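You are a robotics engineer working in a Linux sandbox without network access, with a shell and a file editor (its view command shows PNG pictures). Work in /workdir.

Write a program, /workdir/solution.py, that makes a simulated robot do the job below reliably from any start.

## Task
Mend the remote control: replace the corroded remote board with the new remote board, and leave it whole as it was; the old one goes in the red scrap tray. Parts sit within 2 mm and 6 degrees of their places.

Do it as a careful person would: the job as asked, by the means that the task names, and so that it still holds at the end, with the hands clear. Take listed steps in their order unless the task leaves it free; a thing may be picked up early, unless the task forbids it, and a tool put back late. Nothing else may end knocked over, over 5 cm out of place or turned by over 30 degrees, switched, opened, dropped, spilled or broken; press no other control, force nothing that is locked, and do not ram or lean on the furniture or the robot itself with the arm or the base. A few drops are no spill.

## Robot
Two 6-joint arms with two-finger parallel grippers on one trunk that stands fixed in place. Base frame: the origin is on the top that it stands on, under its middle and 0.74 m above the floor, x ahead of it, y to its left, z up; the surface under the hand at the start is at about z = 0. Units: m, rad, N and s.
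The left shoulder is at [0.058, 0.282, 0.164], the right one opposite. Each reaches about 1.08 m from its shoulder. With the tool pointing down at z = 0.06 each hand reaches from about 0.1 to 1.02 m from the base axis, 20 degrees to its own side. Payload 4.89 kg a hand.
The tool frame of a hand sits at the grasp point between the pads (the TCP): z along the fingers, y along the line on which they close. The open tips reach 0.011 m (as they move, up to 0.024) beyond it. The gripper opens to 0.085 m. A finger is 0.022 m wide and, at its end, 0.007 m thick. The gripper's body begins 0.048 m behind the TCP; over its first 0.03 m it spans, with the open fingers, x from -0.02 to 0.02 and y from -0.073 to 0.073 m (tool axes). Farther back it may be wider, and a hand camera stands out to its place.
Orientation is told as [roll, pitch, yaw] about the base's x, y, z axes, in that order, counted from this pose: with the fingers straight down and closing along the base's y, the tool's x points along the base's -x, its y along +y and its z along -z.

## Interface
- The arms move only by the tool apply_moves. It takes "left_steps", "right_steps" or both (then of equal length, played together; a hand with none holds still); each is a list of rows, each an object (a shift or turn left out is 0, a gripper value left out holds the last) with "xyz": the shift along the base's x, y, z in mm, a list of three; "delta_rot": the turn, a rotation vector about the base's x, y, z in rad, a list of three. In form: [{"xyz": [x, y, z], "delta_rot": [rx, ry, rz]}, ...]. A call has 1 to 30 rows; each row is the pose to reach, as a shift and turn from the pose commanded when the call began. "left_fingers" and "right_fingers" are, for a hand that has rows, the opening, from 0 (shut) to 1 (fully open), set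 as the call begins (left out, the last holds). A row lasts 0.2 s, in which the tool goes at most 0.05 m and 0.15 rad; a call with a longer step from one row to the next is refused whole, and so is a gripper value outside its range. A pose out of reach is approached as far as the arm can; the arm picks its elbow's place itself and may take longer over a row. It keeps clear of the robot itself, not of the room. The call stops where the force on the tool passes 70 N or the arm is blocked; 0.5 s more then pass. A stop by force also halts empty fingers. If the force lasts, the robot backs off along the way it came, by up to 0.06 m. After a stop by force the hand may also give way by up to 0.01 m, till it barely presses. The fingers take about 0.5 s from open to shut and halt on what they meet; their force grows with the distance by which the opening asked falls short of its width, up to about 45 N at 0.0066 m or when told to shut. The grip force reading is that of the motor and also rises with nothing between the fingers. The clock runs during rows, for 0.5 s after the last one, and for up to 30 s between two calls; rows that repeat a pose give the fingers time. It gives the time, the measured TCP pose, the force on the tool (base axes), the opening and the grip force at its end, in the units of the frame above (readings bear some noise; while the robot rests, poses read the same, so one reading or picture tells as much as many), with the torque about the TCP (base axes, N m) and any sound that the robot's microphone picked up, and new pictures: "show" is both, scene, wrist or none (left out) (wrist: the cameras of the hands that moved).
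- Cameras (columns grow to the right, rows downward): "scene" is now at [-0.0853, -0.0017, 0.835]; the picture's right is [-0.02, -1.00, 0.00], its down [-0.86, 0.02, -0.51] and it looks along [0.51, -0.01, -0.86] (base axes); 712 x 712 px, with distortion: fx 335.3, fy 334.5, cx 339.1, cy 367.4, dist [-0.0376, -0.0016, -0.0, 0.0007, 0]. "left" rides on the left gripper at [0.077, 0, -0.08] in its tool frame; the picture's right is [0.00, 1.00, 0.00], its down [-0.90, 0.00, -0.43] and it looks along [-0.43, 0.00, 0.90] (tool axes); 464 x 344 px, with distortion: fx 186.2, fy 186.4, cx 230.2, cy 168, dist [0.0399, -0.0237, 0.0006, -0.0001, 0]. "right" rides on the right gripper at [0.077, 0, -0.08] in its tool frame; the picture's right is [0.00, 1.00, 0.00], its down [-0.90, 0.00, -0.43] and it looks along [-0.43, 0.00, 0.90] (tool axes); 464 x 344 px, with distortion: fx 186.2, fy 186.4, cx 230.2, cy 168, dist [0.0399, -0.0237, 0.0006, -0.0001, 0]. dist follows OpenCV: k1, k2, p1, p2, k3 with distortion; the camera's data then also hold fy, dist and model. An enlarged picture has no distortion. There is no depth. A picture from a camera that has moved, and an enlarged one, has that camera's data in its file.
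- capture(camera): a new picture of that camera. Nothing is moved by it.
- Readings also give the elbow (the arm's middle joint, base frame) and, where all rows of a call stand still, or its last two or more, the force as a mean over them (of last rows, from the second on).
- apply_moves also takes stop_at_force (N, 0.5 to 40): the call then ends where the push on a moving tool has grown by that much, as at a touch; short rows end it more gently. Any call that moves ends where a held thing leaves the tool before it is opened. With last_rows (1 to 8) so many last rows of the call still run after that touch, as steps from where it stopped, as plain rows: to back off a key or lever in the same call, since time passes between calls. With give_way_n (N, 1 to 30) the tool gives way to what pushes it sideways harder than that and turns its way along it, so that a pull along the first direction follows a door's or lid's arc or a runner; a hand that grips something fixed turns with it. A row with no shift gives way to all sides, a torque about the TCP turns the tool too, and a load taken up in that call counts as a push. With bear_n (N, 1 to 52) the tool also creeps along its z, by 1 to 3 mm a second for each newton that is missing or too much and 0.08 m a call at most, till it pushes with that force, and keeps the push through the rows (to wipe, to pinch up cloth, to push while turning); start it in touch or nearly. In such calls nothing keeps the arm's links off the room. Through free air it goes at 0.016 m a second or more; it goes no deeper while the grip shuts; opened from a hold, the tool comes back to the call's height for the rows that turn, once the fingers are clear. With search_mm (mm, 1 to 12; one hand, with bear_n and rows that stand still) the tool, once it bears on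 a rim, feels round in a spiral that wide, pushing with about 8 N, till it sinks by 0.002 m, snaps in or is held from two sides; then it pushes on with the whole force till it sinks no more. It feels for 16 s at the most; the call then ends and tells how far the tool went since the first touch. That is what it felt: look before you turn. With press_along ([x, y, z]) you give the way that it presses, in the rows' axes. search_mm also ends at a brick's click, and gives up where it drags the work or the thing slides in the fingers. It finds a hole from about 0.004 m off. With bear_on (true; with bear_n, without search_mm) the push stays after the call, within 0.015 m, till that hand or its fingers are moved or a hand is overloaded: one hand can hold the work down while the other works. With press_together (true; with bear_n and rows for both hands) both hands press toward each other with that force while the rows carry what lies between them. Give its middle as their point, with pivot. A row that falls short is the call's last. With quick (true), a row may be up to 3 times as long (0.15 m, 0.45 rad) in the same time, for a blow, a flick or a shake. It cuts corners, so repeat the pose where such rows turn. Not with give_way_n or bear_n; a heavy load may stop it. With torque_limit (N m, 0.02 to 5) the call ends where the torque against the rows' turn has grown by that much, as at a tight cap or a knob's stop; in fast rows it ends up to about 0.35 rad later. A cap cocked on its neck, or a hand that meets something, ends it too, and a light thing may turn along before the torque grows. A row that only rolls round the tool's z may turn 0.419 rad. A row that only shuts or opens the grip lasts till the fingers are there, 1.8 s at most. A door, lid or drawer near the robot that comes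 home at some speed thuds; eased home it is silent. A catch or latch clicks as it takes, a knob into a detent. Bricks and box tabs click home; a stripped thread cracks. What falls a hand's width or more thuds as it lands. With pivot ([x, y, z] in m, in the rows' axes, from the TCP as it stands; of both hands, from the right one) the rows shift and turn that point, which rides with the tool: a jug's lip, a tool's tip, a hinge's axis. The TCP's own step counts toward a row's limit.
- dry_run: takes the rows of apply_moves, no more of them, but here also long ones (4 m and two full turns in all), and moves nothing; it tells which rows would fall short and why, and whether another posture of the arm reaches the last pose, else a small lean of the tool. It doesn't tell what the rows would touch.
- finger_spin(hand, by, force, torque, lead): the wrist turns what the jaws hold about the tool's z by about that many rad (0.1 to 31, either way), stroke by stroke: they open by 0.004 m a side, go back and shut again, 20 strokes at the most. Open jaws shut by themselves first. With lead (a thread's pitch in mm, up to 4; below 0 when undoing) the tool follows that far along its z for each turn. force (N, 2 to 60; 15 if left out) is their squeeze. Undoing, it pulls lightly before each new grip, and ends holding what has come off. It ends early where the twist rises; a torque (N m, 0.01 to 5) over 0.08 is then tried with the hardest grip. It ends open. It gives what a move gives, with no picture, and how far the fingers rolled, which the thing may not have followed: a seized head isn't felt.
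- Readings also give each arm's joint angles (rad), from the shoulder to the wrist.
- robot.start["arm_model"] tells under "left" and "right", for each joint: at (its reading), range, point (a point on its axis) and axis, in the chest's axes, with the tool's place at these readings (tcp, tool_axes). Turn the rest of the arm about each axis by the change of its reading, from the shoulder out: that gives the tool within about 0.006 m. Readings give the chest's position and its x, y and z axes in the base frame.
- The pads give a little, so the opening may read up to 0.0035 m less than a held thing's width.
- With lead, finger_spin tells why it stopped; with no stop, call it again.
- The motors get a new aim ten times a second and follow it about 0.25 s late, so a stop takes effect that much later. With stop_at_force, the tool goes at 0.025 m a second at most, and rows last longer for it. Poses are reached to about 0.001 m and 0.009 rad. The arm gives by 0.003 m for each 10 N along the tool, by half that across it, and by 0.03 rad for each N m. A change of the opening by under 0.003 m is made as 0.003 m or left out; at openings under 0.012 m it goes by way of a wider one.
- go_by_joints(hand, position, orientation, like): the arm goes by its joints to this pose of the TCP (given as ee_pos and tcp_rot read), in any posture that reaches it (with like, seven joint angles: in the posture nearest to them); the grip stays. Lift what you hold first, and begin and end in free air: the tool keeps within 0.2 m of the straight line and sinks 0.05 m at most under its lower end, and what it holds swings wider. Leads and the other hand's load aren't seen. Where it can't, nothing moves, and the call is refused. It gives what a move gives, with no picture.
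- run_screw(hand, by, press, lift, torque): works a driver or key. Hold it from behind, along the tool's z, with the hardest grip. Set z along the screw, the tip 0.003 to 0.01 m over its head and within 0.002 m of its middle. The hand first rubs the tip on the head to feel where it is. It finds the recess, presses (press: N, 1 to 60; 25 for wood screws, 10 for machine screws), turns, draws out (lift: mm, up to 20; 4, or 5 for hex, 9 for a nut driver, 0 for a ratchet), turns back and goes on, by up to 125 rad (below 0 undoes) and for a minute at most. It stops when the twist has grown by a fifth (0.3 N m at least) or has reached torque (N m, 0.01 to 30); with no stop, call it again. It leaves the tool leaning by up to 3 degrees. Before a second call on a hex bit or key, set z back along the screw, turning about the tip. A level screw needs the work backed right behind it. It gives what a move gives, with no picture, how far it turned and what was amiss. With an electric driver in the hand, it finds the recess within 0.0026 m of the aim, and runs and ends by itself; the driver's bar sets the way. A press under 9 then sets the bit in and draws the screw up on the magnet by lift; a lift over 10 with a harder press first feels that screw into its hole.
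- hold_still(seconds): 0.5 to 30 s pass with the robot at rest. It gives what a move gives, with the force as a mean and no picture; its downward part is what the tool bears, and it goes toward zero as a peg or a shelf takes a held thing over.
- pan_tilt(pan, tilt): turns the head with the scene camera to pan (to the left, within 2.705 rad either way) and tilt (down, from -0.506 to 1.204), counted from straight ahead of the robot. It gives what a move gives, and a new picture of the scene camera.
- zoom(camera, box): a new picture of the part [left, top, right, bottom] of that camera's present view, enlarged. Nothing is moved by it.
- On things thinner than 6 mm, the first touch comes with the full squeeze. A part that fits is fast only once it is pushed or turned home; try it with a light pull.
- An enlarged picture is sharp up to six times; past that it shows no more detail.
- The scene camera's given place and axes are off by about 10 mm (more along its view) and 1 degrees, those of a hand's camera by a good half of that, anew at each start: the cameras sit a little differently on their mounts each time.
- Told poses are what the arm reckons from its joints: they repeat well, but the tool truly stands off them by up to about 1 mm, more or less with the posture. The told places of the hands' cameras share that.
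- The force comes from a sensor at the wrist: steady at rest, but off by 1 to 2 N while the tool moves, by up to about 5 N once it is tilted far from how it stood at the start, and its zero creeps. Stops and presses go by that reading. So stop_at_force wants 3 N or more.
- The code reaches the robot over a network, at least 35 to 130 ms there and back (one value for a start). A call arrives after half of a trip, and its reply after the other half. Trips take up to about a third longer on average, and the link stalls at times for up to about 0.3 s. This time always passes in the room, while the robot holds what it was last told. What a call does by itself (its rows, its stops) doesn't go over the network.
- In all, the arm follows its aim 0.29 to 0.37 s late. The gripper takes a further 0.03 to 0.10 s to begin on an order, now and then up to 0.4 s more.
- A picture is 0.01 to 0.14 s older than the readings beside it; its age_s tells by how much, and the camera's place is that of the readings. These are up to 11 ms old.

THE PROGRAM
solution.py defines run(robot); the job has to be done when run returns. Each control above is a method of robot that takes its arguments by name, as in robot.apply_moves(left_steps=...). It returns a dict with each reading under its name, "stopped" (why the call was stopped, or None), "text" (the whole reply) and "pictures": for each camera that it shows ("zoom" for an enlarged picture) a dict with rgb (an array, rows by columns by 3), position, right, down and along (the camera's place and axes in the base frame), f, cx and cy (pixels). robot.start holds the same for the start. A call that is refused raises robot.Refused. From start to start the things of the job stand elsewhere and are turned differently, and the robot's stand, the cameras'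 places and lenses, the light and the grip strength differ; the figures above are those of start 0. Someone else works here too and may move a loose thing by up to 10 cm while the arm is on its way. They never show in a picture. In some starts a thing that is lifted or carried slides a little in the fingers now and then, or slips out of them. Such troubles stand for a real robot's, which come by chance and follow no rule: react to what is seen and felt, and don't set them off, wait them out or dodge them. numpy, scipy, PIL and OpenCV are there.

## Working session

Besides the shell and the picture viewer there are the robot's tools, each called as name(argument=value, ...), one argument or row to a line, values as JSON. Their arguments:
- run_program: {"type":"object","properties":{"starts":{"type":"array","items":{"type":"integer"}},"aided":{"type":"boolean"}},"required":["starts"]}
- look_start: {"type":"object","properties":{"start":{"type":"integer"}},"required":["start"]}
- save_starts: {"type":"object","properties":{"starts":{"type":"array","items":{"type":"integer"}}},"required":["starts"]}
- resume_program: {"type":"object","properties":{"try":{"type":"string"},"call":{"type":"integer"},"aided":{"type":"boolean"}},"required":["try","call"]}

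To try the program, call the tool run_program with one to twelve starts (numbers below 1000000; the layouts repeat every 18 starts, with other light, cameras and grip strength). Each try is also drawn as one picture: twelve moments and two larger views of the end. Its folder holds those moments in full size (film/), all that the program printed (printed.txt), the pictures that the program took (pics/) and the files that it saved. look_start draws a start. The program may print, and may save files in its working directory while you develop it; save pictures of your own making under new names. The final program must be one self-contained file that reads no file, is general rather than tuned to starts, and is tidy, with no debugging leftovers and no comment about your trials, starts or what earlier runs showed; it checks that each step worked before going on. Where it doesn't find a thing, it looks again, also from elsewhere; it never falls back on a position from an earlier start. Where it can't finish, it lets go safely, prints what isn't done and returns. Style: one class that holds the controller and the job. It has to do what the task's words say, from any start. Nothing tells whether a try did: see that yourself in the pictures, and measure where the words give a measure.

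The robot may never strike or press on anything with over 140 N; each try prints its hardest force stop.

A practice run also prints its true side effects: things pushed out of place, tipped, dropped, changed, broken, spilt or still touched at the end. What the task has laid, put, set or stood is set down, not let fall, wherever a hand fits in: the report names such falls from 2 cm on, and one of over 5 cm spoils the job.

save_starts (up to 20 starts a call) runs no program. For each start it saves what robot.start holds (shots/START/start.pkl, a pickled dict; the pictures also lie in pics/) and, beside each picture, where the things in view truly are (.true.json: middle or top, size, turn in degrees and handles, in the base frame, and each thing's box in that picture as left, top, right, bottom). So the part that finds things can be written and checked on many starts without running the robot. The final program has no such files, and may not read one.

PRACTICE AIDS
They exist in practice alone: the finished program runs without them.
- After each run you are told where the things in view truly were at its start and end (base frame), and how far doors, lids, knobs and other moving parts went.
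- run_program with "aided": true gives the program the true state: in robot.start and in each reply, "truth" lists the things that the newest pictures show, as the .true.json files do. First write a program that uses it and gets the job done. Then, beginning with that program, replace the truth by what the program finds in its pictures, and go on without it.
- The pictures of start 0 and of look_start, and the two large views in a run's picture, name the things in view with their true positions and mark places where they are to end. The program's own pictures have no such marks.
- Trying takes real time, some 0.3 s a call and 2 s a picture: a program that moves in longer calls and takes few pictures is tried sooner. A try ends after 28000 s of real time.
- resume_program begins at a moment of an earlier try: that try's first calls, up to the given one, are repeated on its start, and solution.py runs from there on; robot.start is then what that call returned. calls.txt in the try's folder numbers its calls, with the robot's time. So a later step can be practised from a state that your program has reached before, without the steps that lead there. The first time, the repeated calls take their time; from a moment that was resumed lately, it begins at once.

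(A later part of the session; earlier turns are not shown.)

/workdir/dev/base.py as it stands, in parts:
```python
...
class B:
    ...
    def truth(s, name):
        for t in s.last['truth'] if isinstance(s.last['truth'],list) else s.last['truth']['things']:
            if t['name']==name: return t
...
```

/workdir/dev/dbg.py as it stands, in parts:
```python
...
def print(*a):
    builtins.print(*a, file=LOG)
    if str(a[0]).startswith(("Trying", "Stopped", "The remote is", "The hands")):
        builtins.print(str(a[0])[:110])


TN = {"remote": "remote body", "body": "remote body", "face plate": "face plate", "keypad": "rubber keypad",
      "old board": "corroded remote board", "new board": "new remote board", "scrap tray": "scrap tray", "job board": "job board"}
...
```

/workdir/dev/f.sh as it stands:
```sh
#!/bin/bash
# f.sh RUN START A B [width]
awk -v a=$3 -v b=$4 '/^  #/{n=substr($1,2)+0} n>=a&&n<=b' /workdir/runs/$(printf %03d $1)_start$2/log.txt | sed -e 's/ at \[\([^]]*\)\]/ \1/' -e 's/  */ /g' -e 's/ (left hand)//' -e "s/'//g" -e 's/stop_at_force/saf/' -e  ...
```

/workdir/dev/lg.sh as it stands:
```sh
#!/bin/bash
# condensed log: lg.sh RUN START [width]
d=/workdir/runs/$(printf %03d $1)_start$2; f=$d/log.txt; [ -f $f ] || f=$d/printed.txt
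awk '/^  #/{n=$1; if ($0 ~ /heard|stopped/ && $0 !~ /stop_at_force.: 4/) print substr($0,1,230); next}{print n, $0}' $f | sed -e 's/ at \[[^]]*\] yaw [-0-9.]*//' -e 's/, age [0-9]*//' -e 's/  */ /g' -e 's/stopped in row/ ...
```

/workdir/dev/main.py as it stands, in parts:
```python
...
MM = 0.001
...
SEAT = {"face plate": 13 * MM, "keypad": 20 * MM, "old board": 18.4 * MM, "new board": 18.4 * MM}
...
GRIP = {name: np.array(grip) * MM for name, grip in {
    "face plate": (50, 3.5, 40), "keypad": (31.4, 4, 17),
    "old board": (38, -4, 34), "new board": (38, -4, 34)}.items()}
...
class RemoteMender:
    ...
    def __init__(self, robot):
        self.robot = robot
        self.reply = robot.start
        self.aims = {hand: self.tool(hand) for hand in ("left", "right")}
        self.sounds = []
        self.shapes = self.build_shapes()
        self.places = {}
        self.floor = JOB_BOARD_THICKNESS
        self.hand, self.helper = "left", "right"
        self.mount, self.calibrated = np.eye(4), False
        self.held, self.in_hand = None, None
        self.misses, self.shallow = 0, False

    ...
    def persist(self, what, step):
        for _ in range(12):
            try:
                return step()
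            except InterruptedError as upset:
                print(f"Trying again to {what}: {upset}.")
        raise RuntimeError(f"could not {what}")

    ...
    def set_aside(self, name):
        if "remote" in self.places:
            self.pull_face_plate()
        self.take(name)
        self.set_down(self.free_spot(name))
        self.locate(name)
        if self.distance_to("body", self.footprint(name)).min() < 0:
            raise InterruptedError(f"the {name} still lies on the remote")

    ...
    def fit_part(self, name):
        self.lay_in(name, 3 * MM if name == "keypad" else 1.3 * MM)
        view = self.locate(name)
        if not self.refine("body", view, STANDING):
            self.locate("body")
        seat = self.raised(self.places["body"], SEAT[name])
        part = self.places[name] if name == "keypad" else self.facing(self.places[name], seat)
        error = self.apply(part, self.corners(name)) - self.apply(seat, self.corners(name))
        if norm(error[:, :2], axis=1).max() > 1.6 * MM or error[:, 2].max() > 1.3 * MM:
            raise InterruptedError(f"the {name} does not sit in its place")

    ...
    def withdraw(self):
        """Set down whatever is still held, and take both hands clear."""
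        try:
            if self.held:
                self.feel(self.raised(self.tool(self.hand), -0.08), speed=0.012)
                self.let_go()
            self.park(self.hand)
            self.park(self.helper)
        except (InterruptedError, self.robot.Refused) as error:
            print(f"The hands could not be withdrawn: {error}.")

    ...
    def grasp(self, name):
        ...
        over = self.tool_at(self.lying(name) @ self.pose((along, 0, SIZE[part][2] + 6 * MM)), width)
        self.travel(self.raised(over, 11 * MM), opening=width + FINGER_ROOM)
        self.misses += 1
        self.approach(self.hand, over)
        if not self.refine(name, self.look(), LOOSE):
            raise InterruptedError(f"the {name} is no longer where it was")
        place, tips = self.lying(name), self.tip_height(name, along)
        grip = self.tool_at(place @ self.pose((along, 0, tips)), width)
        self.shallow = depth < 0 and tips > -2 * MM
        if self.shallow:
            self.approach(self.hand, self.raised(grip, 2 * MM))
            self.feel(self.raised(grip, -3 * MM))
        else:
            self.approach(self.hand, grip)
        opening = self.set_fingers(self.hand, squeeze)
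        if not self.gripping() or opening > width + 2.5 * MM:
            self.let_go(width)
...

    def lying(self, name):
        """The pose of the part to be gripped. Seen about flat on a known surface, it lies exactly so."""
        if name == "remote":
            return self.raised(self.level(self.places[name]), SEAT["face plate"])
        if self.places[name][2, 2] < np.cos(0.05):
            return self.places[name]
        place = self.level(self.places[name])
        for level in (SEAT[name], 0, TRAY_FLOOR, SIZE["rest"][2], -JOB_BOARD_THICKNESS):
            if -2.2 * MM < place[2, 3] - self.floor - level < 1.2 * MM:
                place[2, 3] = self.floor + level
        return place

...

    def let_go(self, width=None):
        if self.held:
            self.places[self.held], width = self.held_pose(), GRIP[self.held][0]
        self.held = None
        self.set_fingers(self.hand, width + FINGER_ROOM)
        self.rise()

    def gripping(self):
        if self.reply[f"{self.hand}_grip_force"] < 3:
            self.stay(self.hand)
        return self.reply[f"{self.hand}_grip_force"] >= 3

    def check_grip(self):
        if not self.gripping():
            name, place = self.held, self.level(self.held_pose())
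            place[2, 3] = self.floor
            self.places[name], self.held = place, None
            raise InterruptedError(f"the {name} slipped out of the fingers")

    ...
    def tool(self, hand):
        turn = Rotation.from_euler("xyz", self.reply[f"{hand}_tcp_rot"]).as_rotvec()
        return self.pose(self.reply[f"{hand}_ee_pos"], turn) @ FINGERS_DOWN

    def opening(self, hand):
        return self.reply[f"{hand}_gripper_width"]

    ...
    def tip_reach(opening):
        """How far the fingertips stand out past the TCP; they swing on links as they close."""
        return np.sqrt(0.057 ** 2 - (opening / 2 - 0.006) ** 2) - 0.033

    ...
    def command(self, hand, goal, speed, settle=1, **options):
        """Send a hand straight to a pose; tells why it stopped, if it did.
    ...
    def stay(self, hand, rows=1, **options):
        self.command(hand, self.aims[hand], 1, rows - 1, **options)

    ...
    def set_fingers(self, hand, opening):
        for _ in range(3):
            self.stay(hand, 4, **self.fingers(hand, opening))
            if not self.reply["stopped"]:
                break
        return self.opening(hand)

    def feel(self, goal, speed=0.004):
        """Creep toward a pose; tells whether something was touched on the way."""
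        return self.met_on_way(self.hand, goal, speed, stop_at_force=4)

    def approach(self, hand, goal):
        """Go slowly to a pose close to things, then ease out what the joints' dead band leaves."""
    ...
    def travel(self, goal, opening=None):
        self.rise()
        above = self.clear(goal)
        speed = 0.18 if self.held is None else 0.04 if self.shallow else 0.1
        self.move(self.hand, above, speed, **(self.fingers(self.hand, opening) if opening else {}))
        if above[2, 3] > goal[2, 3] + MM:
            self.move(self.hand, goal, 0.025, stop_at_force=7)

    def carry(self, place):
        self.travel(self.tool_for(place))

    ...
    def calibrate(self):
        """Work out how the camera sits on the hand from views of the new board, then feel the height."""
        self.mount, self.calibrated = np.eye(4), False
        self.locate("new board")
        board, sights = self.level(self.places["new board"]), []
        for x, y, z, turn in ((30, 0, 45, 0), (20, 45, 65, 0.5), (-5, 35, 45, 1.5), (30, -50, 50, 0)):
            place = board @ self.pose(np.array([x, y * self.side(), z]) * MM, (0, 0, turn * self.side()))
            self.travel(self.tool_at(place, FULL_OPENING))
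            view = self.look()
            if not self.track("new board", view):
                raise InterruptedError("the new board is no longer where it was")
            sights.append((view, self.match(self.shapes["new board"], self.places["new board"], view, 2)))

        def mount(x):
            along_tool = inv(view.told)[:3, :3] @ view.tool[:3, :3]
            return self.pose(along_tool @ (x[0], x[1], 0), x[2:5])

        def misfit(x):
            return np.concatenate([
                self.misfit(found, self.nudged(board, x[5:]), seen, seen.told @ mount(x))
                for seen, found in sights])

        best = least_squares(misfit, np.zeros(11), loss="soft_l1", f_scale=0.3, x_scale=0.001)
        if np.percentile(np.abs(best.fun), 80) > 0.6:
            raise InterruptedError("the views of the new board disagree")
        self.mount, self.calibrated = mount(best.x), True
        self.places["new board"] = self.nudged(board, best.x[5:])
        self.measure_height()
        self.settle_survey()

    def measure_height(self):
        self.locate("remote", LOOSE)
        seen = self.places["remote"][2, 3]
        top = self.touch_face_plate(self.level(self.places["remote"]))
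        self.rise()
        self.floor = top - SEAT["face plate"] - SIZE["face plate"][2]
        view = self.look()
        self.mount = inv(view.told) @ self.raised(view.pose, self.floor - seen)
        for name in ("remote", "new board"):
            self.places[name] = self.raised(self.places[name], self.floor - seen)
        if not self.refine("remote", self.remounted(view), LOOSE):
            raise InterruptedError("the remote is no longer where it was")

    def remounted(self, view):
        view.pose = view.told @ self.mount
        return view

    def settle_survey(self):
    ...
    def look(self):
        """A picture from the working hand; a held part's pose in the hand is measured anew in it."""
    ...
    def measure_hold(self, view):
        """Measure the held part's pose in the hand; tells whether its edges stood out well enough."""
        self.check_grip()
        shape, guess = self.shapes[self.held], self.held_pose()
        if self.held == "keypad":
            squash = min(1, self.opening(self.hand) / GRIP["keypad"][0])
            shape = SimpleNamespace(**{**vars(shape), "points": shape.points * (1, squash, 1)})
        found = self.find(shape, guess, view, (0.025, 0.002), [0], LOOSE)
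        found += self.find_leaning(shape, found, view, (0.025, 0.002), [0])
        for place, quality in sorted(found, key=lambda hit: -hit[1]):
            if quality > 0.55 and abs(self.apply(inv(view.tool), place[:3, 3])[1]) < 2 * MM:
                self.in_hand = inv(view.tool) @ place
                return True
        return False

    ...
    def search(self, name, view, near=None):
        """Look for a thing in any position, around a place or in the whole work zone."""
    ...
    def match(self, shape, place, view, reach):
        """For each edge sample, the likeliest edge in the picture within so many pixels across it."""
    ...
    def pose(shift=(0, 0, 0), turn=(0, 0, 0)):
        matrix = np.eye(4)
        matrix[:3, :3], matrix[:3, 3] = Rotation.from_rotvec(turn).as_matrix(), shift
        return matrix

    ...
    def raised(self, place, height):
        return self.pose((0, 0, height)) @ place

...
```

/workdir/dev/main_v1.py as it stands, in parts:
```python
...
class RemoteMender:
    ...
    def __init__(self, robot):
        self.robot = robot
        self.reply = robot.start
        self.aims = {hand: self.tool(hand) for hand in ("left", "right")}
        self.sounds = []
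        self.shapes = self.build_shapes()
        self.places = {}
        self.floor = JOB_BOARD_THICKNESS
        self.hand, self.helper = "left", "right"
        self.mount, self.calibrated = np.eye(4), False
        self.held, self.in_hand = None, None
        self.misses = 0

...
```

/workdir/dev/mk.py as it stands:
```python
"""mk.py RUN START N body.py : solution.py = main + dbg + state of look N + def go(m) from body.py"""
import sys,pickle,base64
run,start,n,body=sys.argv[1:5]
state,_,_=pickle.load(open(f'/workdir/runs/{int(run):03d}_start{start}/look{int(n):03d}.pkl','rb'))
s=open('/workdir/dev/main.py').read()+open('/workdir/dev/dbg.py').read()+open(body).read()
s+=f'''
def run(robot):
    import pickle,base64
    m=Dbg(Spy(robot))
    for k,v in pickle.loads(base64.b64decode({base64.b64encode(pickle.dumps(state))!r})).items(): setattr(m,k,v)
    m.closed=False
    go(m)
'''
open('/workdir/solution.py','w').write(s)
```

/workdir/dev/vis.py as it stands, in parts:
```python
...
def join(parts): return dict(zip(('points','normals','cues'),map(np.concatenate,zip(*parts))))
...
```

View /workdir/pics/s.png

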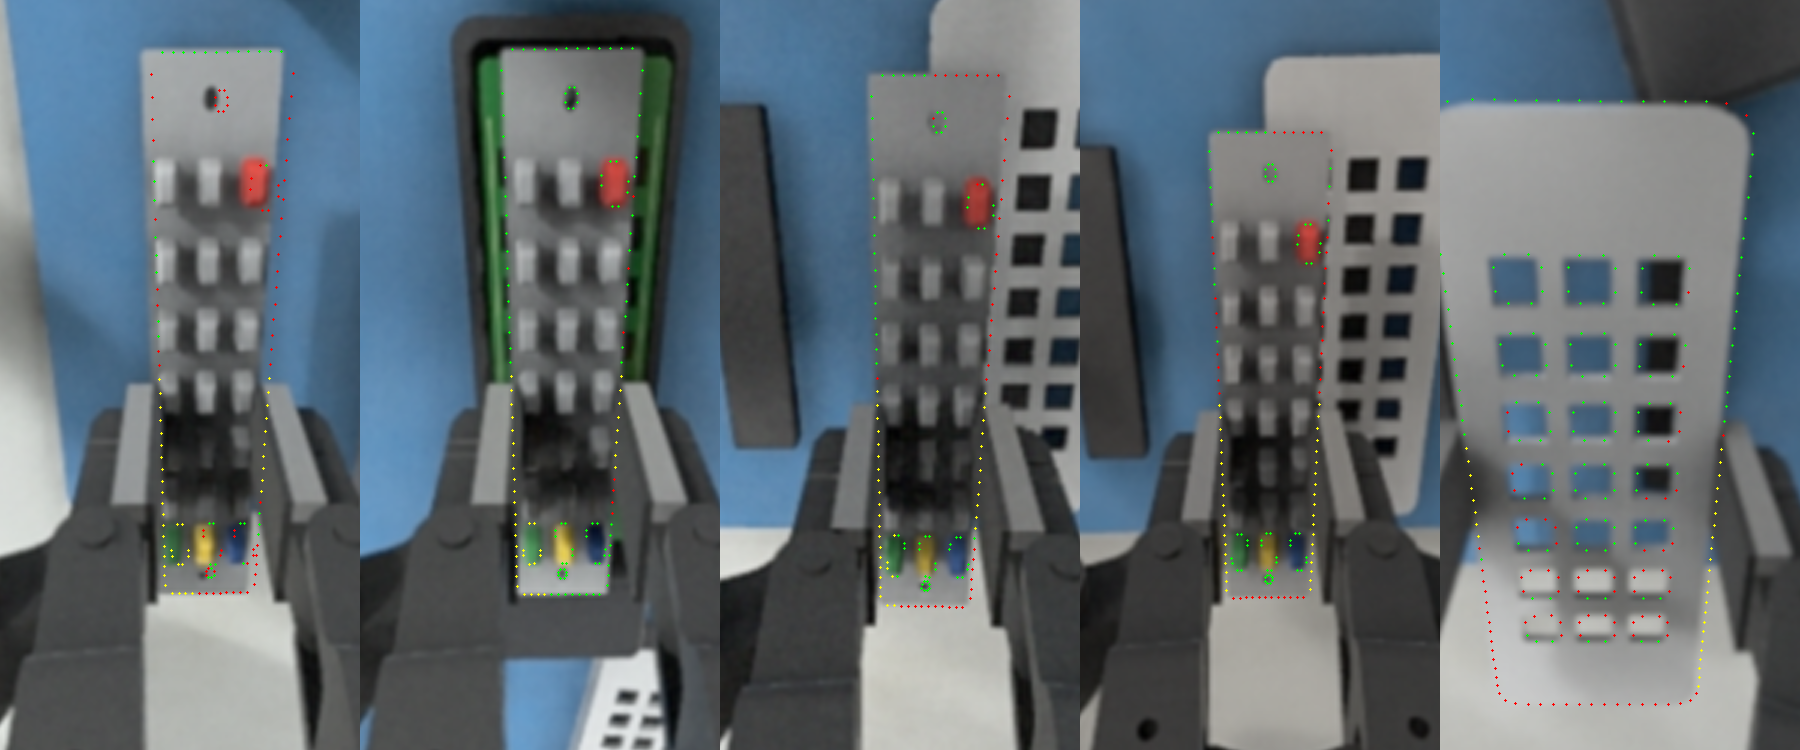

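```bash
cd /workdir/dev; cat > /tmp/pl.py <<'E'
s=open('/workdir/dev/main.py').read()
def rep(a,b,n=1):
    global s
    assert s.count(a)==n,(a,s.count(a))
    s=s.replace(a,b)
def between(a,b,new):
    global s
    assert s.count(a)==1,(a,s.count(a))
    i=s.index(a); j=s.index(b,i); s=s[:i]+new+s[j:]
def done():
    open('/workdir/dev/main.py','w').write(s)
    open('/workdir/solution.py','w').write(s+open('/workdir/dev/dbg.py').read())
    compile(s,'main','exec')
E
cp /tmp/pl.py /workdir/dev/pl.py
cat /tmp/pl.py - > /tmp/p2.py <<'E'
rep('self.misses, self.shallow = 0, False','self.misses = 0')
rep('''        for _ in range(12):
            try:
                return step()
''','''        for attempt in range(14):
            try:
                if self.held and attempt % 5 == 4:
                    self.put_down()
                return step()
''')
rep('''        if "remote" in self.places:
            raise InterruptedError("the face plate did not come off")
''','''        if "remote" in self.places:
            raise InterruptedError("the face plate did not come off")
        self.centre_camera()
''')
rep('''        seat = self.raised(self.places["body"], SEAT[name])
        self.carry(self.raised(seat, 17 * MM))
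''','''        # The face plate goes down a little clear of the battery cover, and the keys guide it home.
        seat = self.places["body"] @ self.pose((-MM if name == "face plate" else 0, 0, SEAT[name]))
        self.carry(self.raised(seat, 17 * MM))
''')
rep('''            if self.held:
                self.feel(self.raised(self.tool(self.hand), -0.08), speed=0.012)
                self.let_go()
''','''            if self.held:
                self.put_down()
''')
between('        self.shallow = depth < 0','    def lying','''        if depth < 0 and tips > -2 * MM:
            self.approach(self.hand, self.raised(grip, 2 * MM))
            self.feel(self.raised(grip, -3 * MM))
        else:
            self.approach(self.hand, grip)
        self.in_hand = inv(self.tool(self.hand)) @ place
        if part == "keypad" and seated:
            # Squashed hard, its holes would clamp the pins, so it is eased off them first.
            self.set_fingers(self.hand, 24 * MM)
            self.command(self.hand, self.raised(grip, 6 * MM), 0.02)
        if self.set_fingers(self.hand, squeeze) > width + 2.5 * MM or not self.gripping():
            self.let_go(width)
            raise InterruptedError(f"the fingers did not close on the {part}")
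        self.held, self.misses = part, 0

''')
rep('''    def let_go(self, width=None):''','''    def put_down(self):
        """Lower the load on to whatever lies under it, and leave it there."""
        self.feel(self.raised(self.tool(self.hand), -0.08), speed=0.012)
        self.let_go()

    def let_go(self, width=None):''')
rep('''    def check_grip(self):''','''    def shallow(self):
        """Whether the fingertips barely reach down over the sides of the part they hold."""
        tips = self.in_hand[2, 3] - self.tip_reach(self.opening(self.hand))
        return tips > GRIP[self.held][1] + 3 * MM

    def check_grip(self):''')
rep('0.04 if self.shallow else 0.1','0.04 if self.shallow() else 0.1')
rep('place[:3, 3])[1]) < 2 * MM:','place[:3, 3])[1]) < 4 * MM:')
rep('''    def remounted(self, view):
        view.pose = view.told @ self.mount
        return view
''','''    def centre_camera(self):
        """The held face plate lies midway between the fingers, which tells the camera's sideways error."""
        view = self.look()
        if view.shows_hold:
            error = view.tool[:3, 1] * self.in_hand[1, 3]
            self.mount = inv(view.told) @ self.pose(-error) @ view.pose
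            self.in_hand[1, 3] = 0
''')
rep('''        view = self.look()
        self.mount = inv(view.told) @ self.raised(view.pose, self.floor - seen)
''','''        view = self.look()
        view.pose = self.raised(view.pose, self.floor - seen)
        self.mount = inv(view.told) @ view.pose
''')
rep('self.remounted(view)','view')
done()
E
python3 /tmp/p2.py
```

```text
(no output)
```

run_program(
  starts=[12,5,8,17,18,19,20,21],
  aided=true,
)

```text
start 12: the program ran to its end; ended at 346 s after 220 calls; force stops 0; side effects: none; picture: runs/033_start12/film.png
truly, at the start (base frame, m): remote body middle [0.335, -0.053, 0.02], turned -66.0 degrees; new remote board middle [0.442, -0.197, 0.016], turned -85.0 degrees; rubber keypad middle [0.326, -0.035, 0.032], turned -66.0 degrees; face plate middle [0.326, -0.035, 0.026], turned -66.0 degrees; red scrap tray top [0.344, 0.216, 0.011], turned 95.0 degrees; remote control leaflet middle [0.62, 0.07, 0.133], turned -91.0 degrees; scrap tray middle [0.344, 0.216, 0.016], turned -85.0 degrees; job board middle [0.35, 0.006, 0.008], turned -85.0 degrees
truly, at the end (base frame, m): remote body middle [0.334, -0.053, 0.02], turned -66.0 degrees; new remote board middle [0.326, -0.035, 0.026], turned -66.0 degrees; rubber keypad middle [0.381, -0.03, 0.012], turned -66.0 degrees; face plate middle [0.292, -0.211, 0.013], turned -85.0 degrees; corroded remote board middle [0.344, 0.215, 0.012], turned 4.0 degrees; red scrap tray top [0.344, 0.216, 0.011], turned 95.0 degrees; blue t-shirt middle [0.504, 0.651, 0.046], its own corners (two of the hem, then the upper outer ends) [[0.461, 0.553, 0.002], [0.48, 0.585, 0.001], [0.544, 0.555, 0.03], [0.529, 0.555, 0.004]], the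 middle of its top edge [0.525, 0.71, 0.079], 13% lying open; scrap tray middle [0.344, 0.216, 0.016], turned -85.0 degrees; remote control leaflet middle [0.62, 0.07, 0.133], turned -91.0 degrees
Trying again to fit the keypad: the keypad slipped out of the fingers.
Stopped: cannot find the keypad.

start 5: the program ran to its end; ended at 438 s after 276 calls; force stops 0; side effects: none; picture: runs/033_start5/film.png
truly, at the start (base frame, m): remote body middle [0.317, 0.098, 0.02], turned -82.0 degrees; new remote board middle [0.383, -0.136, 0.016], turned -89.0 degrees; rubber keypad middle [0.314, 0.118, 0.032], turned -82.0 degrees; face plate middle [0.314, 0.118, 0.026], turned -82.0 degrees; red scrap tray top [0.308, 0.282, 0.011], turned 91.0 degrees; remote control leaflet middle [0.548, 0.092, 0.133], turned -91.0 degrees; job board middle [0.303, 0.072, 0.008], turned -89.0 degrees; blue t-shirt middle [0.454, 0.701, 0.046], its own corners (two of the hem, then the upper outer ends) [[0.411, 0.603, 0.002], [0.43, 0.635, 0.001], [0.494, 0.605, 0.03], [0.479, 0.605, 0.004]], the middle of its top edge [0.475, 0.76, 0.079], 13% lying open
truly, at the end (base frame, m): remote body middle [0.318, 0.097, 0.02], turned -82.0 degrees; new remote board middle [0.315, 0.116, 0.026], turned -82.0 degrees; rubber keypad middle [0.315, 0.116, 0.032], turned -82.0 degrees; face plate middle [0.315, 0.117, 0.026], turned -82.0 degrees; corroded remote board middle [0.309, 0.282, 0.012], turned 2.0 degrees; red scrap tray top [0.308, 0.282, 0.011], turned 91.0 degrees; scrap tray middle [0.308, 0.282, 0.016], turned -89.0 degrees; blue t-shirt middle [0.454, 0.701, 0.046], its own corners (two of the hem, then the upper outer ends) [[0.411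, 0.603, 0.002], [0.43, 0.635, 0.001], [0.494, 0.605, 0.03], [0.479, 0.605, 0.004]], the middle of its top edge [0.475, 0.76, 0.079], 13% lying open; remote control leaflet middle [0.548, 0.092, 0.133], turned -91.0 degrees
The remote is mended, and the old board is in the scrap tray.

start 8: the program ran to its end; ended at 397 s after 253 calls; force stops 0; side effects: none; picture: runs/033_start8/film.png
truly, at the start (base frame, m): remote body middle [0.259, -0.012, 0.02], turned -90.0 degrees; new remote board middle [0.396, -0.209, 0.016], turned -94.0 degrees; rubber keypad middle [0.259, 0.008, 0.032], turned -90.0 degrees; face plate middle [0.259, 0.008, 0.026], turned -90.0 degrees; red scrap tray top [0.36, 0.214, 0.011], turned 86.0 degrees; remote control leaflet middle [0.625, -0.076, 0.133], turned -90.0 degrees; scrap tray middle [0.36, 0.214, 0.016], turned -94.0 degrees; job board middle [0.336, 0.006, 0.008], turned -94.0 degrees
truly, at the end (base frame, m): remote body middle [0.261, -0.012, 0.02], turned -90.0 degrees; new remote board middle [0.261, 0.008, 0.026], turned -90.0 degrees; rubber keypad middle [0.26, 0.007, 0.032], turned -90.0 degrees; face plate middle [0.261, 0.008, 0.026], turned -90.0 degrees; corroded remote board middle [0.36, 0.214, 0.012], turned -4.0 degrees; red scrap tray top [0.36, 0.214, 0.011], turned 86.0 degrees; blue t-shirt middle [0.504, 0.651, 0.046], its own corners (two of the hem, then the upper outer ends) [[0.461, 0.553, 0.002], [0.48, 0.585, 0.001], [0.544, 0.555, 0.03], [0.529, 0.555, 0.004]], the middle of its top edge [0.525, 0.71, 0.079], 13% lying open; scrap tray middle [0.36, 0.214, 0.016], turned -94.0 degrees
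The remote is mended, and the old board is in the scrap tray.

start 17: the program ran to its end; ended at 651 s after 401 calls; force stops 0; side effects: none; picture: runs/033_start17/film.png
truly, at the start (base frame, m): remote body middle [0.329, -0.027, 0.02], turned -79.0 degrees; new remote board middle [0.437, -0.195, 0.016], turned -88.0 degrees; rubber keypad middle [0.325, -0.008, 0.032], turned -79.0 degrees; face plate middle [0.325, -0.008, 0.026], turned -79.0 degrees; red scrap tray top [0.356, 0.222, 0.011], turned 92.0 degrees; remote control leaflet middle [0.603, 0.001, 0.133], turned -89.0 degrees; scrap tray middle [0.356, 0.222, 0.016], turned -88.0 degrees; job board middle [0.354, 0.012, 0.008], turned -88.0 degrees
truly, at the end (base frame, m): remote body middle [0.331, -0.028, 0.02], turned -79.0 degrees; new remote board middle [0.327, -0.008, 0.026], turned -79.0 degrees; rubber keypad middle [0.327, -0.008, 0.032], turned -79.0 degrees; face plate middle [0.327, -0.008, 0.026], turned -79.0 degrees; corroded remote board middle [0.358, 0.221, 0.012], turned 3.0 degrees; red scrap tray top [0.356, 0.222, 0.011], turned 92.0 degrees; blue t-shirt middle [0.504, 0.651, 0.046], its own corners (two of the hem, then the upper outer ends) [[0.461, 0.553, 0.002], [0.48, 0.585, 0.001], [0.544, 0.555, 0.03], [0.529, 0.555, 0.004]], the middle of its top edge [0.525, 0.71, 0.079], 13% lying open; scrap tray middle [0.356, 0.222, 0.016], turned -88.0 degrees
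Trying again to calibrate the hand's camera: the hand met something on its way.
Trying again to calibrate the hand's camera: the hand met something on its way.
Trying again to calibrate the hand's camera: the hand met something on its way.
Trying again to calibrate the hand's camera: the hand met something on its way.
Trying again to fit the keypad: the keypad does not sit in its place.
The remote is mended, and the old board is in the scrap tray.

start 18: the program ran to its end; ended at 416 s after 285 calls; force stops 0; side effects: none; picture: runs/033_start18/film.png
truly, at the start (base frame, m): remote body middle [0.224, 0.053, 0.02], turned -93.0 degrees; new remote board middle [0.362, -0.109, 0.016], turned -91.0 degrees; rubber keypad middle [0.225, 0.073, 0.032], turned -93.0 degrees; face plate middle [0.225, 0.073, 0.026], turned -93.0 degrees; red scrap tray top [0.335, 0.116, 0.011], turned -8.0 degrees; remote control leaflet middle [0.573, 0.038, 0.133], turned -91.0 degrees; scrap tray middle [0.335, 0.116, 0.016], turned 172.0 degrees
truly, at the end (base frame, m): remote body middle [0.223, 0.053, 0.02], turned -94.0 degrees; new remote board middle [0.224, 0.073, 0.026], turned -94.0 degrees; rubber keypad middle [0.224, 0.073, 0.032], turned -93.0 degrees; face plate middle [0.224, 0.073, 0.026], turned -93.0 degrees; corroded remote board middle [0.334, 0.115, 0.012], turned -98.0 degrees; red scrap tray top [0.335, 0.116, 0.011], turned -8.0 degrees; blue t-shirt middle [0.454, 0.701, 0.046], its own corners (two of the hem, then the upper outer ends) [[0.411, 0.603, 0.002], [0.43, 0.635, 0.001], [0.494, 0.605, 0.03], [0.479, 0.605, 0.004]], the middle of its top edge [0.475, 0.76, 0.079], 13% lying open
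Trying again to fit the keypad: the keypad slipped out of the fingers.
The remote is mended, and the old board is in the scrap tray.

start 19: the program ran to its end; ended at 421 s after 248 calls; force stops 0; side effects: none; picture: runs/033_start19/film.png
truly, at the start (base frame, m): remote body middle [0.338, 0.059, 0.02], turned -130.0 degrees; new remote board middle [0.386, -0.205, 0.016], turned -98.0 degrees; rubber keypad middle [0.351, 0.074, 0.032], turned -130.0 degrees; face plate middle [0.351, 0.074, 0.026], turned -130.0 degrees; red scrap tray top [0.381, 0.22, 0.011], turned 82.0 degrees; remote control leaflet middle [0.625, 0.015, 0.133], turned -90.0 degrees; scrap tray middle [0.381, 0.22, 0.016], turned -98.0 degrees
truly, at the end (base frame, m): remote body middle [0.339, 0.058, 0.02], turned -130.0 degrees; new remote board middle [0.352, 0.073, 0.026], turned -130.0 degrees; rubber keypad middle [0.351, 0.073, 0.032], turned -130.0 degrees; face plate middle [0.352, 0.074, 0.026], turned -131.0 degrees; corroded remote board middle [0.381, 0.219, 0.012], turned -8.0 degrees; red scrap tray top [0.381, 0.22, 0.011], turned 82.0 degrees; blue t-shirt middle [0.504, 0.651, 0.046], its own corners (two of the hem, then the upper outer ends) [[0.461, 0.553, 0.002], [0.48, 0.585, 0.001], [0.544, 0.555, 0.03], [0.529, 0.555, 0.004]], the middle of its top edge [0.525, 0.71, 0.079], 13% lying open; scrap tray middle [0.381, 0.22, 0.016], turned -98.0 degrees
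The remote is mended, and the old board is in the scrap tray.

start 20: the program ran to its end; ended at 462 s after 272 calls; force stops 0; side effects: none; picture: runs/033_start20/film.png
truly, at the start (base frame, m): remote body middle [0.237, 0.111, 0.02], turned -45.0 degrees; new remote board middle [0.338, -0.135, 0.016], turned -87.0 degrees; rubber keypad middle [0.223, 0.126, 0.032], turned -45.0 degrees; face plate middle [0.223, 0.126, 0.026], turned -45.0 degrees; red scrap tray top [0.252, 0.281, 0.011], turned 93.0 degrees; remote control leaflet middle [0.516, 0.052, 0.133], turned -88.0 degrees; blue t-shirt middle [0.404, 0.701, 0.046], its own corners (two of the hem, then the upper outer ends) [[0.361, 0.603, 0.002], [0.38, 0.635, 0.001], [0.444, 0.605, 0.03], [0.429, 0.605, 0.004]], the middle of its top edge [0.425, 0.76, 0.079], 13% lying open; job board middle [0.253, 0.071, 0.008], turned -87.0 degrees; scrap tray middle [0.252, 0.281, 0.016], turned -87.0 degrees
truly, at the end (base frame, m): remote body middle [0.236, 0.111, 0.02], turned -45.0 degrees; new remote board middle [0.221, 0.125, 0.026], turned -45.0 degrees; rubber keypad middle [0.222, 0.125, 0.032], turned -45.0 degrees; face plate middle [0.221, 0.125, 0.026], turned -45.0 degrees; corroded remote board middle [0.252, 0.281, 0.012], turned 2.0 degrees; red scrap tray top [0.252, 0.281, 0.011], turned 93.0 degrees; blue t-shirt middle [0.404, 0.701, 0.046], its own corners (two of the hem, then the upper outer ends) [[0.361, 0.603, 0.002], [0.38, 0.635, 0.001], [0.444, 0.605, 0.03], [0.429, 0.605, 0.004]], the middle of its top edge [0.425, 0.76, 0.079], 13% lying open; scrap tray middle [0.252, 0.281, 0.016], turned -87.0 degrees; remote control leaflet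 middle [0.516, 0.052, 0.133], turned -88.0 degrees
Trying again to fit the keypad: the keypad slipped out of the fingers.
The remote is mended, and the old board is in the scrap tray.

start 21: the program ran to its end; ended at 411 s after 257 calls; force stops 0; side effects: none; picture: runs/033_start21/film.png
truly, at the start (base frame, m): remote body middle [0.297, -0.048, 0.02], turned -70.0 degrees; new remote board middle [0.428, -0.211, 0.016], turned -88.0 degrees; rubber keypad middle [0.29, -0.03, 0.032], turned -70.0 degrees; face plate middle [0.29, -0.03, 0.026], turned -70.0 degrees; red scrap tray top [0.345, 0.206, 0.011], turned 92.0 degrees; remote control leaflet middle [0.608, 0.041, 0.133], turned -91.0 degrees; scrap tray middle [0.345, 0.206, 0.016], turned -88.0 degrees; job board middle [0.344, -0.005, 0.008], turned -88.0 degrees
truly, at the end (base frame, m): remote body middle [0.296, -0.049, 0.02], turned -71.0 degrees; new remote board middle [0.29, -0.03, 0.026], turned -70.0 degrees; rubber keypad middle [0.29, -0.03, 0.032], turned -71.0 degrees; face plate middle [0.29, -0.03, 0.026], turned -71.0 degrees; corroded remote board middle [0.346, 0.206, 0.012], turned 2.0 degrees; red scrap tray top [0.345, 0.206, 0.011], turned 92.0 degrees; blue t-shirt middle [0.503, 0.652, 0.046], its own corners (two of the hem, then the upper outer ends) [[0.461, 0.553, 0.002], [0.479, 0.585, 0.001], [0.543, 0.555, 0.03], [0.529, 0.555, 0.004]], the middle of its top edge [0.525, 0.71, 0.079], 13% lying open; scrap tray middle [0.345, 0.206, 0.016], turned -88.0 degrees
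The remote is mended, and the old board is in the scrap tray.
```

```bash
cd /workdir; for s in 12 18 20; do echo "== $s"; n=$(dev/lg.sh 33 $s | grep "slipped" | head -1 | cut -d' ' -f1 | tr -d '#'); dev/f.sh 33 $s $((n-7)) $((n-1)) 160; done; dev/lg.sh 33 12 | tail -12; echo; dev/lg.sh 33 17 140 | grep -A3 -B1 "remote tilt" | head -12;  dev/lg.sh 33 17 140 | grep -B6 "does not sit"
```

```text
== 12
 #195 307s l n3 [0.393 0.0036 0.0337] [-0.002 0.003 -1.477] F[-0.9 0.2 0.7] w0.0392 g0.1 {saf: 7} 
 #196 309s l n4 [0.3934 0.0035 0.0359] [0.0 0.003 -1.477] F[-2.6 0.7 5.1] w0.0196 g11.0 {left_fingers: 0.199} 
 #197 311s l n6 [0.3925 0.0038 0.0693] [0.0 0.003 -1.477] F[-0.5 0.1 -1.0] w0.0196 g10.8 
 #198 312s l n2 [0.3925 0.0039 0.0722] [0.0 0.003 -1.477] F[-0.5 0.1 -0.9] w0.0196 g10.4 
 #199 313s l n1 [0.3924 0.0039 0.0721] [0.0 0.003 -1.477] F[-0.8 0.1 -0.9] w0.0196 g10.6 {show: wrist} 
 HOLD [ 7. -0.7 29.2 3.5 -17. -0. ] keypad 391. 10.9 42.9 yaw -84.6 tilt 0.8 | ERR xy [-1. 0.9] z -0.1 yaw 0.4 (tilt 0)
 #200 314s l n2 [0.3924 0.0038 0.0752] [0.0 0.003 -1.477] F[-0.7 0.0 -1.9] w0.0196 g10.3 
 #201 316s l n7 [0.3382 -0.0609 0.0772] [0.003 0.012 -1.145] F[-0.6 1.0 -0.7] w0.016 g0.1 [row 7: the held thing left the tool
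== 18
 #186 276s l n4 [0.2157 -0.1288 0.0419] [0.002 0.0 -1.597] F[0.0 0.5 3.1] w0.0195 g10.3 {left_fingers: 0.199} 
 #187 278s l n5 [0.2156 -0.1287 0.0712] [0.002 -0.002 -1.597] F[0.4 0.1 -0.7] w0.0195 g11.0 
 #188 279s l n1 [0.2155 -0.1286 0.0711] [0.002 0.0 -1.597] F[0.4 0.1 -0.7] w0.0195 g10.4 {show: wrist} 
 HOLD [ 7.6 0.1 27.9 6.8 -14.3 -1.4] keypad 215.9 -121. 43.2 yaw -91.4 tilt 0.9 | ERR xy [-0.1 0. ] z -0.8 yaw -0.4 (tilt 1)
 #189 281s l n2 [0.2157 -0.1288 0.0729] [0.002 -0.002 -1.597] F[0.2 0.3 -0.6] w0.0195 g10.4 
 #190 283s l n10 [0.2206 0.0405 0.0752] [0.007 0.016 -1.632] F[0.2 -0.7 0.1] w0.0195 g10.6 
 #191 284s l n1 [0.2206 0.0404 0.0752] [0.007 0.016 -1.632] F[0.2 -0.7 -0.2] w0.0195 g10.6 {show: wrist} 
 HOLD [ 7.7 0.3 29.3 7.8 -12.6 6. ] keypad 221.6 48.5 46. yaw -93.9 tilt 0.2 | ERR xy [-0.4 -0.5] z 0.0 yaw 0.1 (tilt 1)
 ACCEPT [0.72 0.14] body 222.7 71.8 6.5 yaw -93.3 tilt 0.0 | ERR xy [ 0.5 -0.2] z -0.5 yaw -0.3 (tilt 0)
 #192 286s l n3 [0.2216 0.064 0.0729] [0.007 0.014 -1.623] F[0.5 -0.2 0.1] w0.0164 g0.0 [row 3: the held thing left the tool
== 20
 #179 312s l n2 [0.1887 -0.1504 0.0459] [0.0 0.0 -1.515] F[0.2 -0.2 0.4] w0.0395 g0.0 
 #180 313s l n1 [0.1888 -0.1504 0.0459] [0.0 0.0 -1.515] F[0.3 -0.2 0.5] w0.0395 g0.0 {show: wrist} 
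 ACCEPT [0.93 0.31 0.2] keypad 187.9 -142.9 15.5 yaw -86.9 tilt 0.1 | ERR xy [-0.1 0.1] z 0.5 yaw 0.1 (tilt 0)
 #181 315s l n3 [0.1886 -0.1497 0.0421] [0.0 0.0 -1.515] F[0.0 0.1 0.8] w0.0395 g0.1 {saf: 7} 
 #182 316s l n4 [0.1885 -0.1499 0.0432] [-0.002 -0.002 -1.515] F[0.0 0.1 3.0] w0.0192 g12.3 {left_fingers: 0.199} 
 #183 318s l n5 [0.1886 -0.1499 0.0721] [0.0 -0.002 -1.517] F[0.2 0.2 -0.6] w0.0192 g12.3 
 #184 319s l n1 [0.1886 -0.1499 0.0721] [0.0 -0.002 -1.517] F[0.2 -0.2 -0.6] w0.0192 g12.8 {show: wrist} 
 HOLD [ 6.9 -0.1 28.3 -6.6 -12.1 -2.7] keypad 188.2 -143. 43.7 yaw -86.8 tilt 0.9 | ERR xy [ 0.2 -0. ] z -0.3 yaw 0.2 (tilt 0)
 #185 323s l n14 [0.2426 0.1036 0.0766] [-0.005 0.009 -0.777] F[-0.1 -0.2 0.1] w0.0156 g0.1 [row 14: the held thing left the tool
#194 ACCEPT [0.89, 0.32, 0.14] keypad tilt 0.7 | ERR xy [-0.7 1.1] z -0.1 yaw 0.3 (tilt 0)
#199 HOLD [ 7. -0.7 29.2 3.5 -17. -0. ] keypad tilt 0.8 | ERR xy [-1. 0.9] z -0.1 yaw 0.4 (tilt 0)
 #201 316s l n7 [0.3382, -0.0609, 0.0772] [0.003, 0.012, -1.145] F[-0.6, 1.0, -0.7] w0.016 g0.1 [' 7 (left hand): the held thing left the tool; the comman']
#202 Trying again to fit the keypad: the keypad slipped out of the fingers.
#206 ACCEPT [0.89, 0.28, 0.25] body tilt 0.0 | ERR xy [-1.2 1. ] z -0.2 yaw 0.5 (tilt 0)
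#210 REJECT [0.26, 0.22, 0.18, 0.26] keypad tilt 0.6 | ERR xy [-56.5 -4.3] z 16.5 yaw 0.3 (tilt 180)
#210 REJECT [0.38, 0.22, 0.17, 0.15] keypad tilt 1.0 | ERR xy [-56.6 -4.3] z 16.9 yaw 0.3 (tilt 180)
#214 REJECT [0.46, 0.38, 0.37, 0.24] keypad tilt 46.8 | ERR xy [-68. -0.7] z 15.3 yaw -1.2 (tilt 180)
#216 REJECT [0.46, 0.38, 0.24, 0.22] keypad tilt 13.0 | ERR xy [-69.6 -0.7] z 13.3 yaw 6.1 (tilt 180)
#218 REJECT [0.46, 0.38, 0.31, 0.31] keypad tilt 48.1 | ERR xy [-67. 2.2] z 15.6 yaw -1.8 (tilt 180)
#218 Stopped: cannot find the keypad.
#218 Not done: fit the keypad; snap the face plate on

#6 ACCEPT [1.0, 0.52, 0.3, 0.27] job board tilt 1.0 | ERR xy [12.9 4.9] z 17.6 yaw 0.4 (tilt 0)
#6 ACCEPT [0.96, 0.83, 0.27, 0.21] remote tilt 1.7 | ERR xy [12.1 4.4] z 10.5 yaw -0.0 (tilt 0)
#6 ACCEPT [1.0, 0.51, 0.3, 0.3] new board tilt 1.9 | ERR xy [12.7 6. ] z 13.0 yaw 0.6 (tilt 0)
#6 ACCEPT [0.98, 0.42, 0.35, 0.33] scrap tray tilt 0.8 | ERR xy [15.2 6.3] z 8.4 yaw 0.9 (tilt 0)
#6 ===== calibrate the hand's camera
--
#21 ACCEPT [0.94, 0.3, 0.29] new board tilt 0.3 | ERR xy [-1.3 -0.8] z -11.5 yaw -0.1 (tilt 0)
#25 ACCEPT [0.93, 0.93, 0.11] remote tilt 0.5 | ERR xy [0.3 0.5] z -9.1 yaw 0.3 (tilt 0)
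#32 Trying again to calibrate the hand's camera: the hand met something on its way.
#35 ACCEPT [0.98, 0.29, 0.29] new board tilt 0.4 | ERR xy [-1.7 -0.9] z -11.4 yaw 0.0 (tilt 0)
#38 ACCEPT [1.0, 0.3, 0.29] new board tilt 0.5 | ERR xy [-1.3 -0.8] z -11.6 yaw 0.0 (tilt 0)
--
#292 HOLD [ 6.7 0. 28.8 -1. -28.3 2.5] keypad tilt 1.7 | ERR xy [-0.4 1.3] z 0.2 yaw -0.5 (tilt 0)
#295 HOLD [ 6.9 0.4 30.8 1. -30.4 2.1] keypad tilt 0.1 | ERR xy [-0.2 1.1] z 1.0 yaw -0.0 (tilt 1)
#295 ACCEPT [1.0, 0.23, 0.22] body tilt 0.0 | ERR xy [0.8 0.6] z 0.3 yaw -0.1 (tilt 0)
#298 HOLD [ 7.1 0.6 30.7 0.5 -28.5 2.4] keypad tilt 0.0 | ERR xy [0.2 1.4] z 1.9 yaw -0.0 (tilt 2)
#309 ACCEPT [1.0, 0.24, 0.16] keypad tilt 1.1 | ERR xy [0.6 1.1] z 0.4 yaw -0.1 (tilt 0)
#309 ACCEPT [0.93, 0.31] body tilt 0.0 | ERR xy [1. 0.8] z 0.3 yaw -0.0 (tilt 0)
#309 Trying again to fit the keypad: the keypad does not sit in its place.
```

```bash
cd /workdir/dev; cat > slides.py <<'E'
import re,glob,sys,numpy as np
np.set_printoptions(suppress=True,linewidth=200,precision=1)
for r in map(int,sys.argv[1:]):
  for d in sorted(glob.glob(f'/workdir/runs/{r:03d}_start*'),key=lambda d:int(d.split('start')[1])):
    prev=None; out=[]; n=0; last=''
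    for l in open(d+'/log.txt'):
        mm=re.match(r'  #(\d+) \S+ \w n(\d+)',l)
        if mm:
            n=int(mm.group(1))
            if 'fingers' in l and l.split()[2]=='l': prev=None
            if 'left the tool' in l and 'fingers' not in l and re.search(r' g0\.\d',l) and prev: out.append(f"#{n} LOST {prev[0][:6]} row {re.search(r'row (.d*[0-9]*)',l).group(1)}/{mm.group(2)}"); prev=None
        m=re.match(r' HOLD \[([^]]*)\] (.*?) at',l)
        if m:
            v=np.array(m.group(1).split(),float)
            if prev and prev[0]==m.group(2):
                e=v-prev[1]
                if abs(e[[0,2]]).max()>1.6 or abs(e[4])>35: out.append(f"#{n} {m.group(2)[:6]} dx{e[0]:.1f} dz{e[2]:.1f} p{e[4]:.0f}")
            prev=(m.group(2),v)
    print(d[-11:],'; '.join(out)[:200])
E
python3 slides.py 17 22 26 31 33
```

```text
/017_start0 
/017_start1 
/017_start2 
/017_start5 #111 old bo dx-1.9 dz1.0 p28
/022_start0 
/022_start3 
/022_start4 #121 LOST old bo row 13/15; #136 LOST old bo row 5/5
/022_start6 #45 face p dx-0.4 dz-2.5 p-64; #48 face p dx0.4 dz2.3 p67
/022_start7 #141 old bo dx-2.0 dz0.2 p-3; #249 face p dx-0.3 dz3.2 p-2
/022_start9 
/026_start1 #56 face p dx0.3 dz2.8 p-8; #116 old bo dx1.7 dz-0.2 p2
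/026_start3 #106 LOST old bo row 6/12; #298 face p dx-1.4 dz-0.5 p-102
/026_start7 #111 old bo dx-2.2 dz0.0 p-1
026_start10 #120 LOST old bo row 4/4
026_start11 #56 face p dx-0.5 dz2.5 p-2; #114 LOST old bo row 4/14
026_start12 #115 LOST old bo row 12/12; #133 LOST old bo row 4/4
026_start13 
026_start14 #122 old bo dx-1.8 dz0.5 p-0; #237 face p dx-1.4 dz-0.3 p-109
026_start15 #124 old bo dx1.8 dz-0.3 p11
026_start16 #54 face p dx0.1 dz2.7 p-1
/031_start1 #127 old bo dx2.1 dz0.5 p-1
/031_start2 
031_start10 #91 LOST keypad row 6/13
031_start11 
031_start12 #89 keypad dx-0.5 dz2.2 p-15; #92 keypad dx3.5 dz-6.5 p57; #96 keypad dx3.4 dz-5.3 p71; #100 keypad dx3.5 dz-5.4 p32
031_start15 #138 old bo dx1.7 dz0.1 p4
/033_start5 
/033_start8 
033_start12 #100 keypad dx0.0 dz2.0 p-1; #201 LOST keypad row 7/7
033_start17 #167 face p dx-0.4 dz-2.5 p-65; #170 face p dx0.5 dz2.6 p64; #295 keypad dx0.2 dz2.0 p-2
033_start18 #192 LOST keypad row 3/3
033_start19 
033_start20 #185 LOST keypad row 14/14; #208 keypad dx-0.1 dz2.3 p-37
033_start21 #65 face p dx-1.0 dz-3.0 p-129; #69 face p dx1.2 dz2.8 p133
```

```bash
cd /workdir; cat > dev/g6.py <<'E'

def go(m):
    name=m.held
    def tz():
        m.stay('left',show='wrist'); t=m.robot.truth[TN[name]]; return round(m.tool('left')[2,3]*1000-t["foot_top_z"][0]*1000)
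    g=m.aims['left']
    for speed in (0.05,0.1,0.18,0.1,0.18):
        out=[tz()]
        for k in range(4):
            m.command('left',m.pose((-0.02,-0.2,0))@g@m.pose(turn=(0,0,0.5)),speed); 
            m.command('left',g,speed); out.append(tz())
        print("RES",speed,out,m.opening('left'))
E
python3 dev/mk.py 26 16 52 dev/g6.py
```

```text
(no output)
```

resume_program(
  try="026_start16",
  call=52,
  aided=true,
)

```text
start 16: the program ran to its end; ended at 238 s after 65 calls; force stops 0; side effects: rc face is still touched; picture: runs/034_start16/film.png
truly, at the start (base frame, m): remote body middle [0.313, 0.115, 0.02], turned -62.0 degrees; new remote board middle [0.346, -0.143, 0.016], turned -92.0 degrees; rubber keypad middle [0.304, 0.133, 0.032], turned -62.0 degrees; face plate middle [0.304, 0.133, 0.026], turned -62.0 degrees; red scrap tray top [0.292, 0.278, 0.011], turned 88.0 degrees; remote control leaflet middle [0.556, -0.015, 0.133], turned -87.0 degrees; blue t-shirt middle [0.454, 0.701, 0.046], its own corners (two of the hem, then the upper outer ends) [[0.411, 0.603, 0.002], [0.43, 0.635, 0.001], [0.494, 0.605, 0.03], [0.479, 0.605, 0.004]], the middle of its top edge [0.475, 0.76, 0.079], 13% lying open; scrap tray middle [0.292, 0.278, 0.016], turned -92.0 degrees; job board middle [0.277, 0.068, 0.008], turned -92.0 degrees
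truly, at the end (base frame, m): remote body middle [0.312, 0.115, 0.02], turned -62.0 degrees; new remote board middle [0.346, -0.143, 0.016], turned -92.0 degrees; rubber keypad middle [0.303, 0.132, 0.032], turned -62.0 degrees; face plate middle [0.303, 0.132, 0.048], turned -62.0 degrees; job board middle [0.277, 0.068, 0.008], turned -92.0 degrees; scrap tray middle [0.292, 0.278, 0.016], turned -92.0 degrees; remote control leaflet middle [0.556, -0.015, 0.133], turned -87.0 degrees
```

```bash
cd /workdir; grep -h RES runs/034_start16/log.txt | cut -c1-210; tail -3 runs/034_start16/printed.txt; dev/f.sh 26 16 50 57 170
```

```text
RES 0.05 [24, 26, 27, 27, 27] 0.05
RES 0.1 [27, 27, 27, 27, 28] 0.05
RES 0.18 [28, 27, 27, 27, 27] 0.05
RES 0.1 [27, 27, 27, 27, 26] 0.05
RES 0.18 [26, 27, 27, 27, 27] 0.05
 #50 87s r n6 [0.3663 0.0128 0.2727] [-0.002 -0.402 2.056] F[0.3 0.8 -1.4] w0.0664 g0.1 
 #51 91s r n19 [0.4997 -0.4501 0.3401] [0.004 -0.002 0.002] F[0.0 1.4 0.1] w0.0664 g0.0 
 #52 92s l n1 [0.3034 0.1318 0.0693] [0.002 0.002 -1.084] F[0.8 -0.4 -0.4] w0.05 g26.8 {show: wrist} 
 HOLD [ 0.7 -0.3 25.1 2.2 -3.1 -1.9] face plate 302.8 132.3 44.2 yaw -62.0 tilt 0.1 | ERR xy [-1.2 -0.7] z -0.8 yaw 0.0 (tilt 0)
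 #53 95s l n10 [0.2196 -0.1506 0.0724] [-0.002 0.0 -1.596] F[0.4 0.5 0.2] w0.05 g28.3 
 #54 96s l n1 [0.2195 -0.1505 0.0722] [0.0 0.0 -1.594] F[0.3 0.5 0.0] w0.05 g26.7 {show: wrist} 
 HOLD [ 0.8 0.2 27.8 -1.2 -3.8 1.5] face plate 219.7 -149.7 44.4 yaw -91.4 tilt 0.2 | ERR xy [-0.3 0.3] z -0.6 yaw -0.4 (tilt 0)
 ACCEPT [1.0 0.0 0.0] rest 0 270.5 -142. 6.4 yaw -91.8 tilt 0.0
 #55 97s l n3 [0.2705 -0.1423 0.0722] [0.0 0.0 -1.594] F[0.7 0.0 -0.2] w0.05 g27.6 
 #56 99s l n4 [0.2703 -0.143 0.0584] [0.0 0.002 -1.602] F[-0.1 -0.5 0.9] w0.05 g27.6 {saf: 7} 
 #57 100s l n1 [0.2703 -0.143 0.0585] [0.0 0.0 -1.602] F[0.0 -0.5 1.0] w0.05 g27.3 {show: wrist} 
 HOLD [ 0.5 0.2 27.9 -6. -1.8 2.3] face plate 270.6 -142.5 30.6 yaw -91.9 tilt 0.4 | ERR xy [-0.4 -0.5] z -1.4 yaw 0.1 (tilt 0)
```

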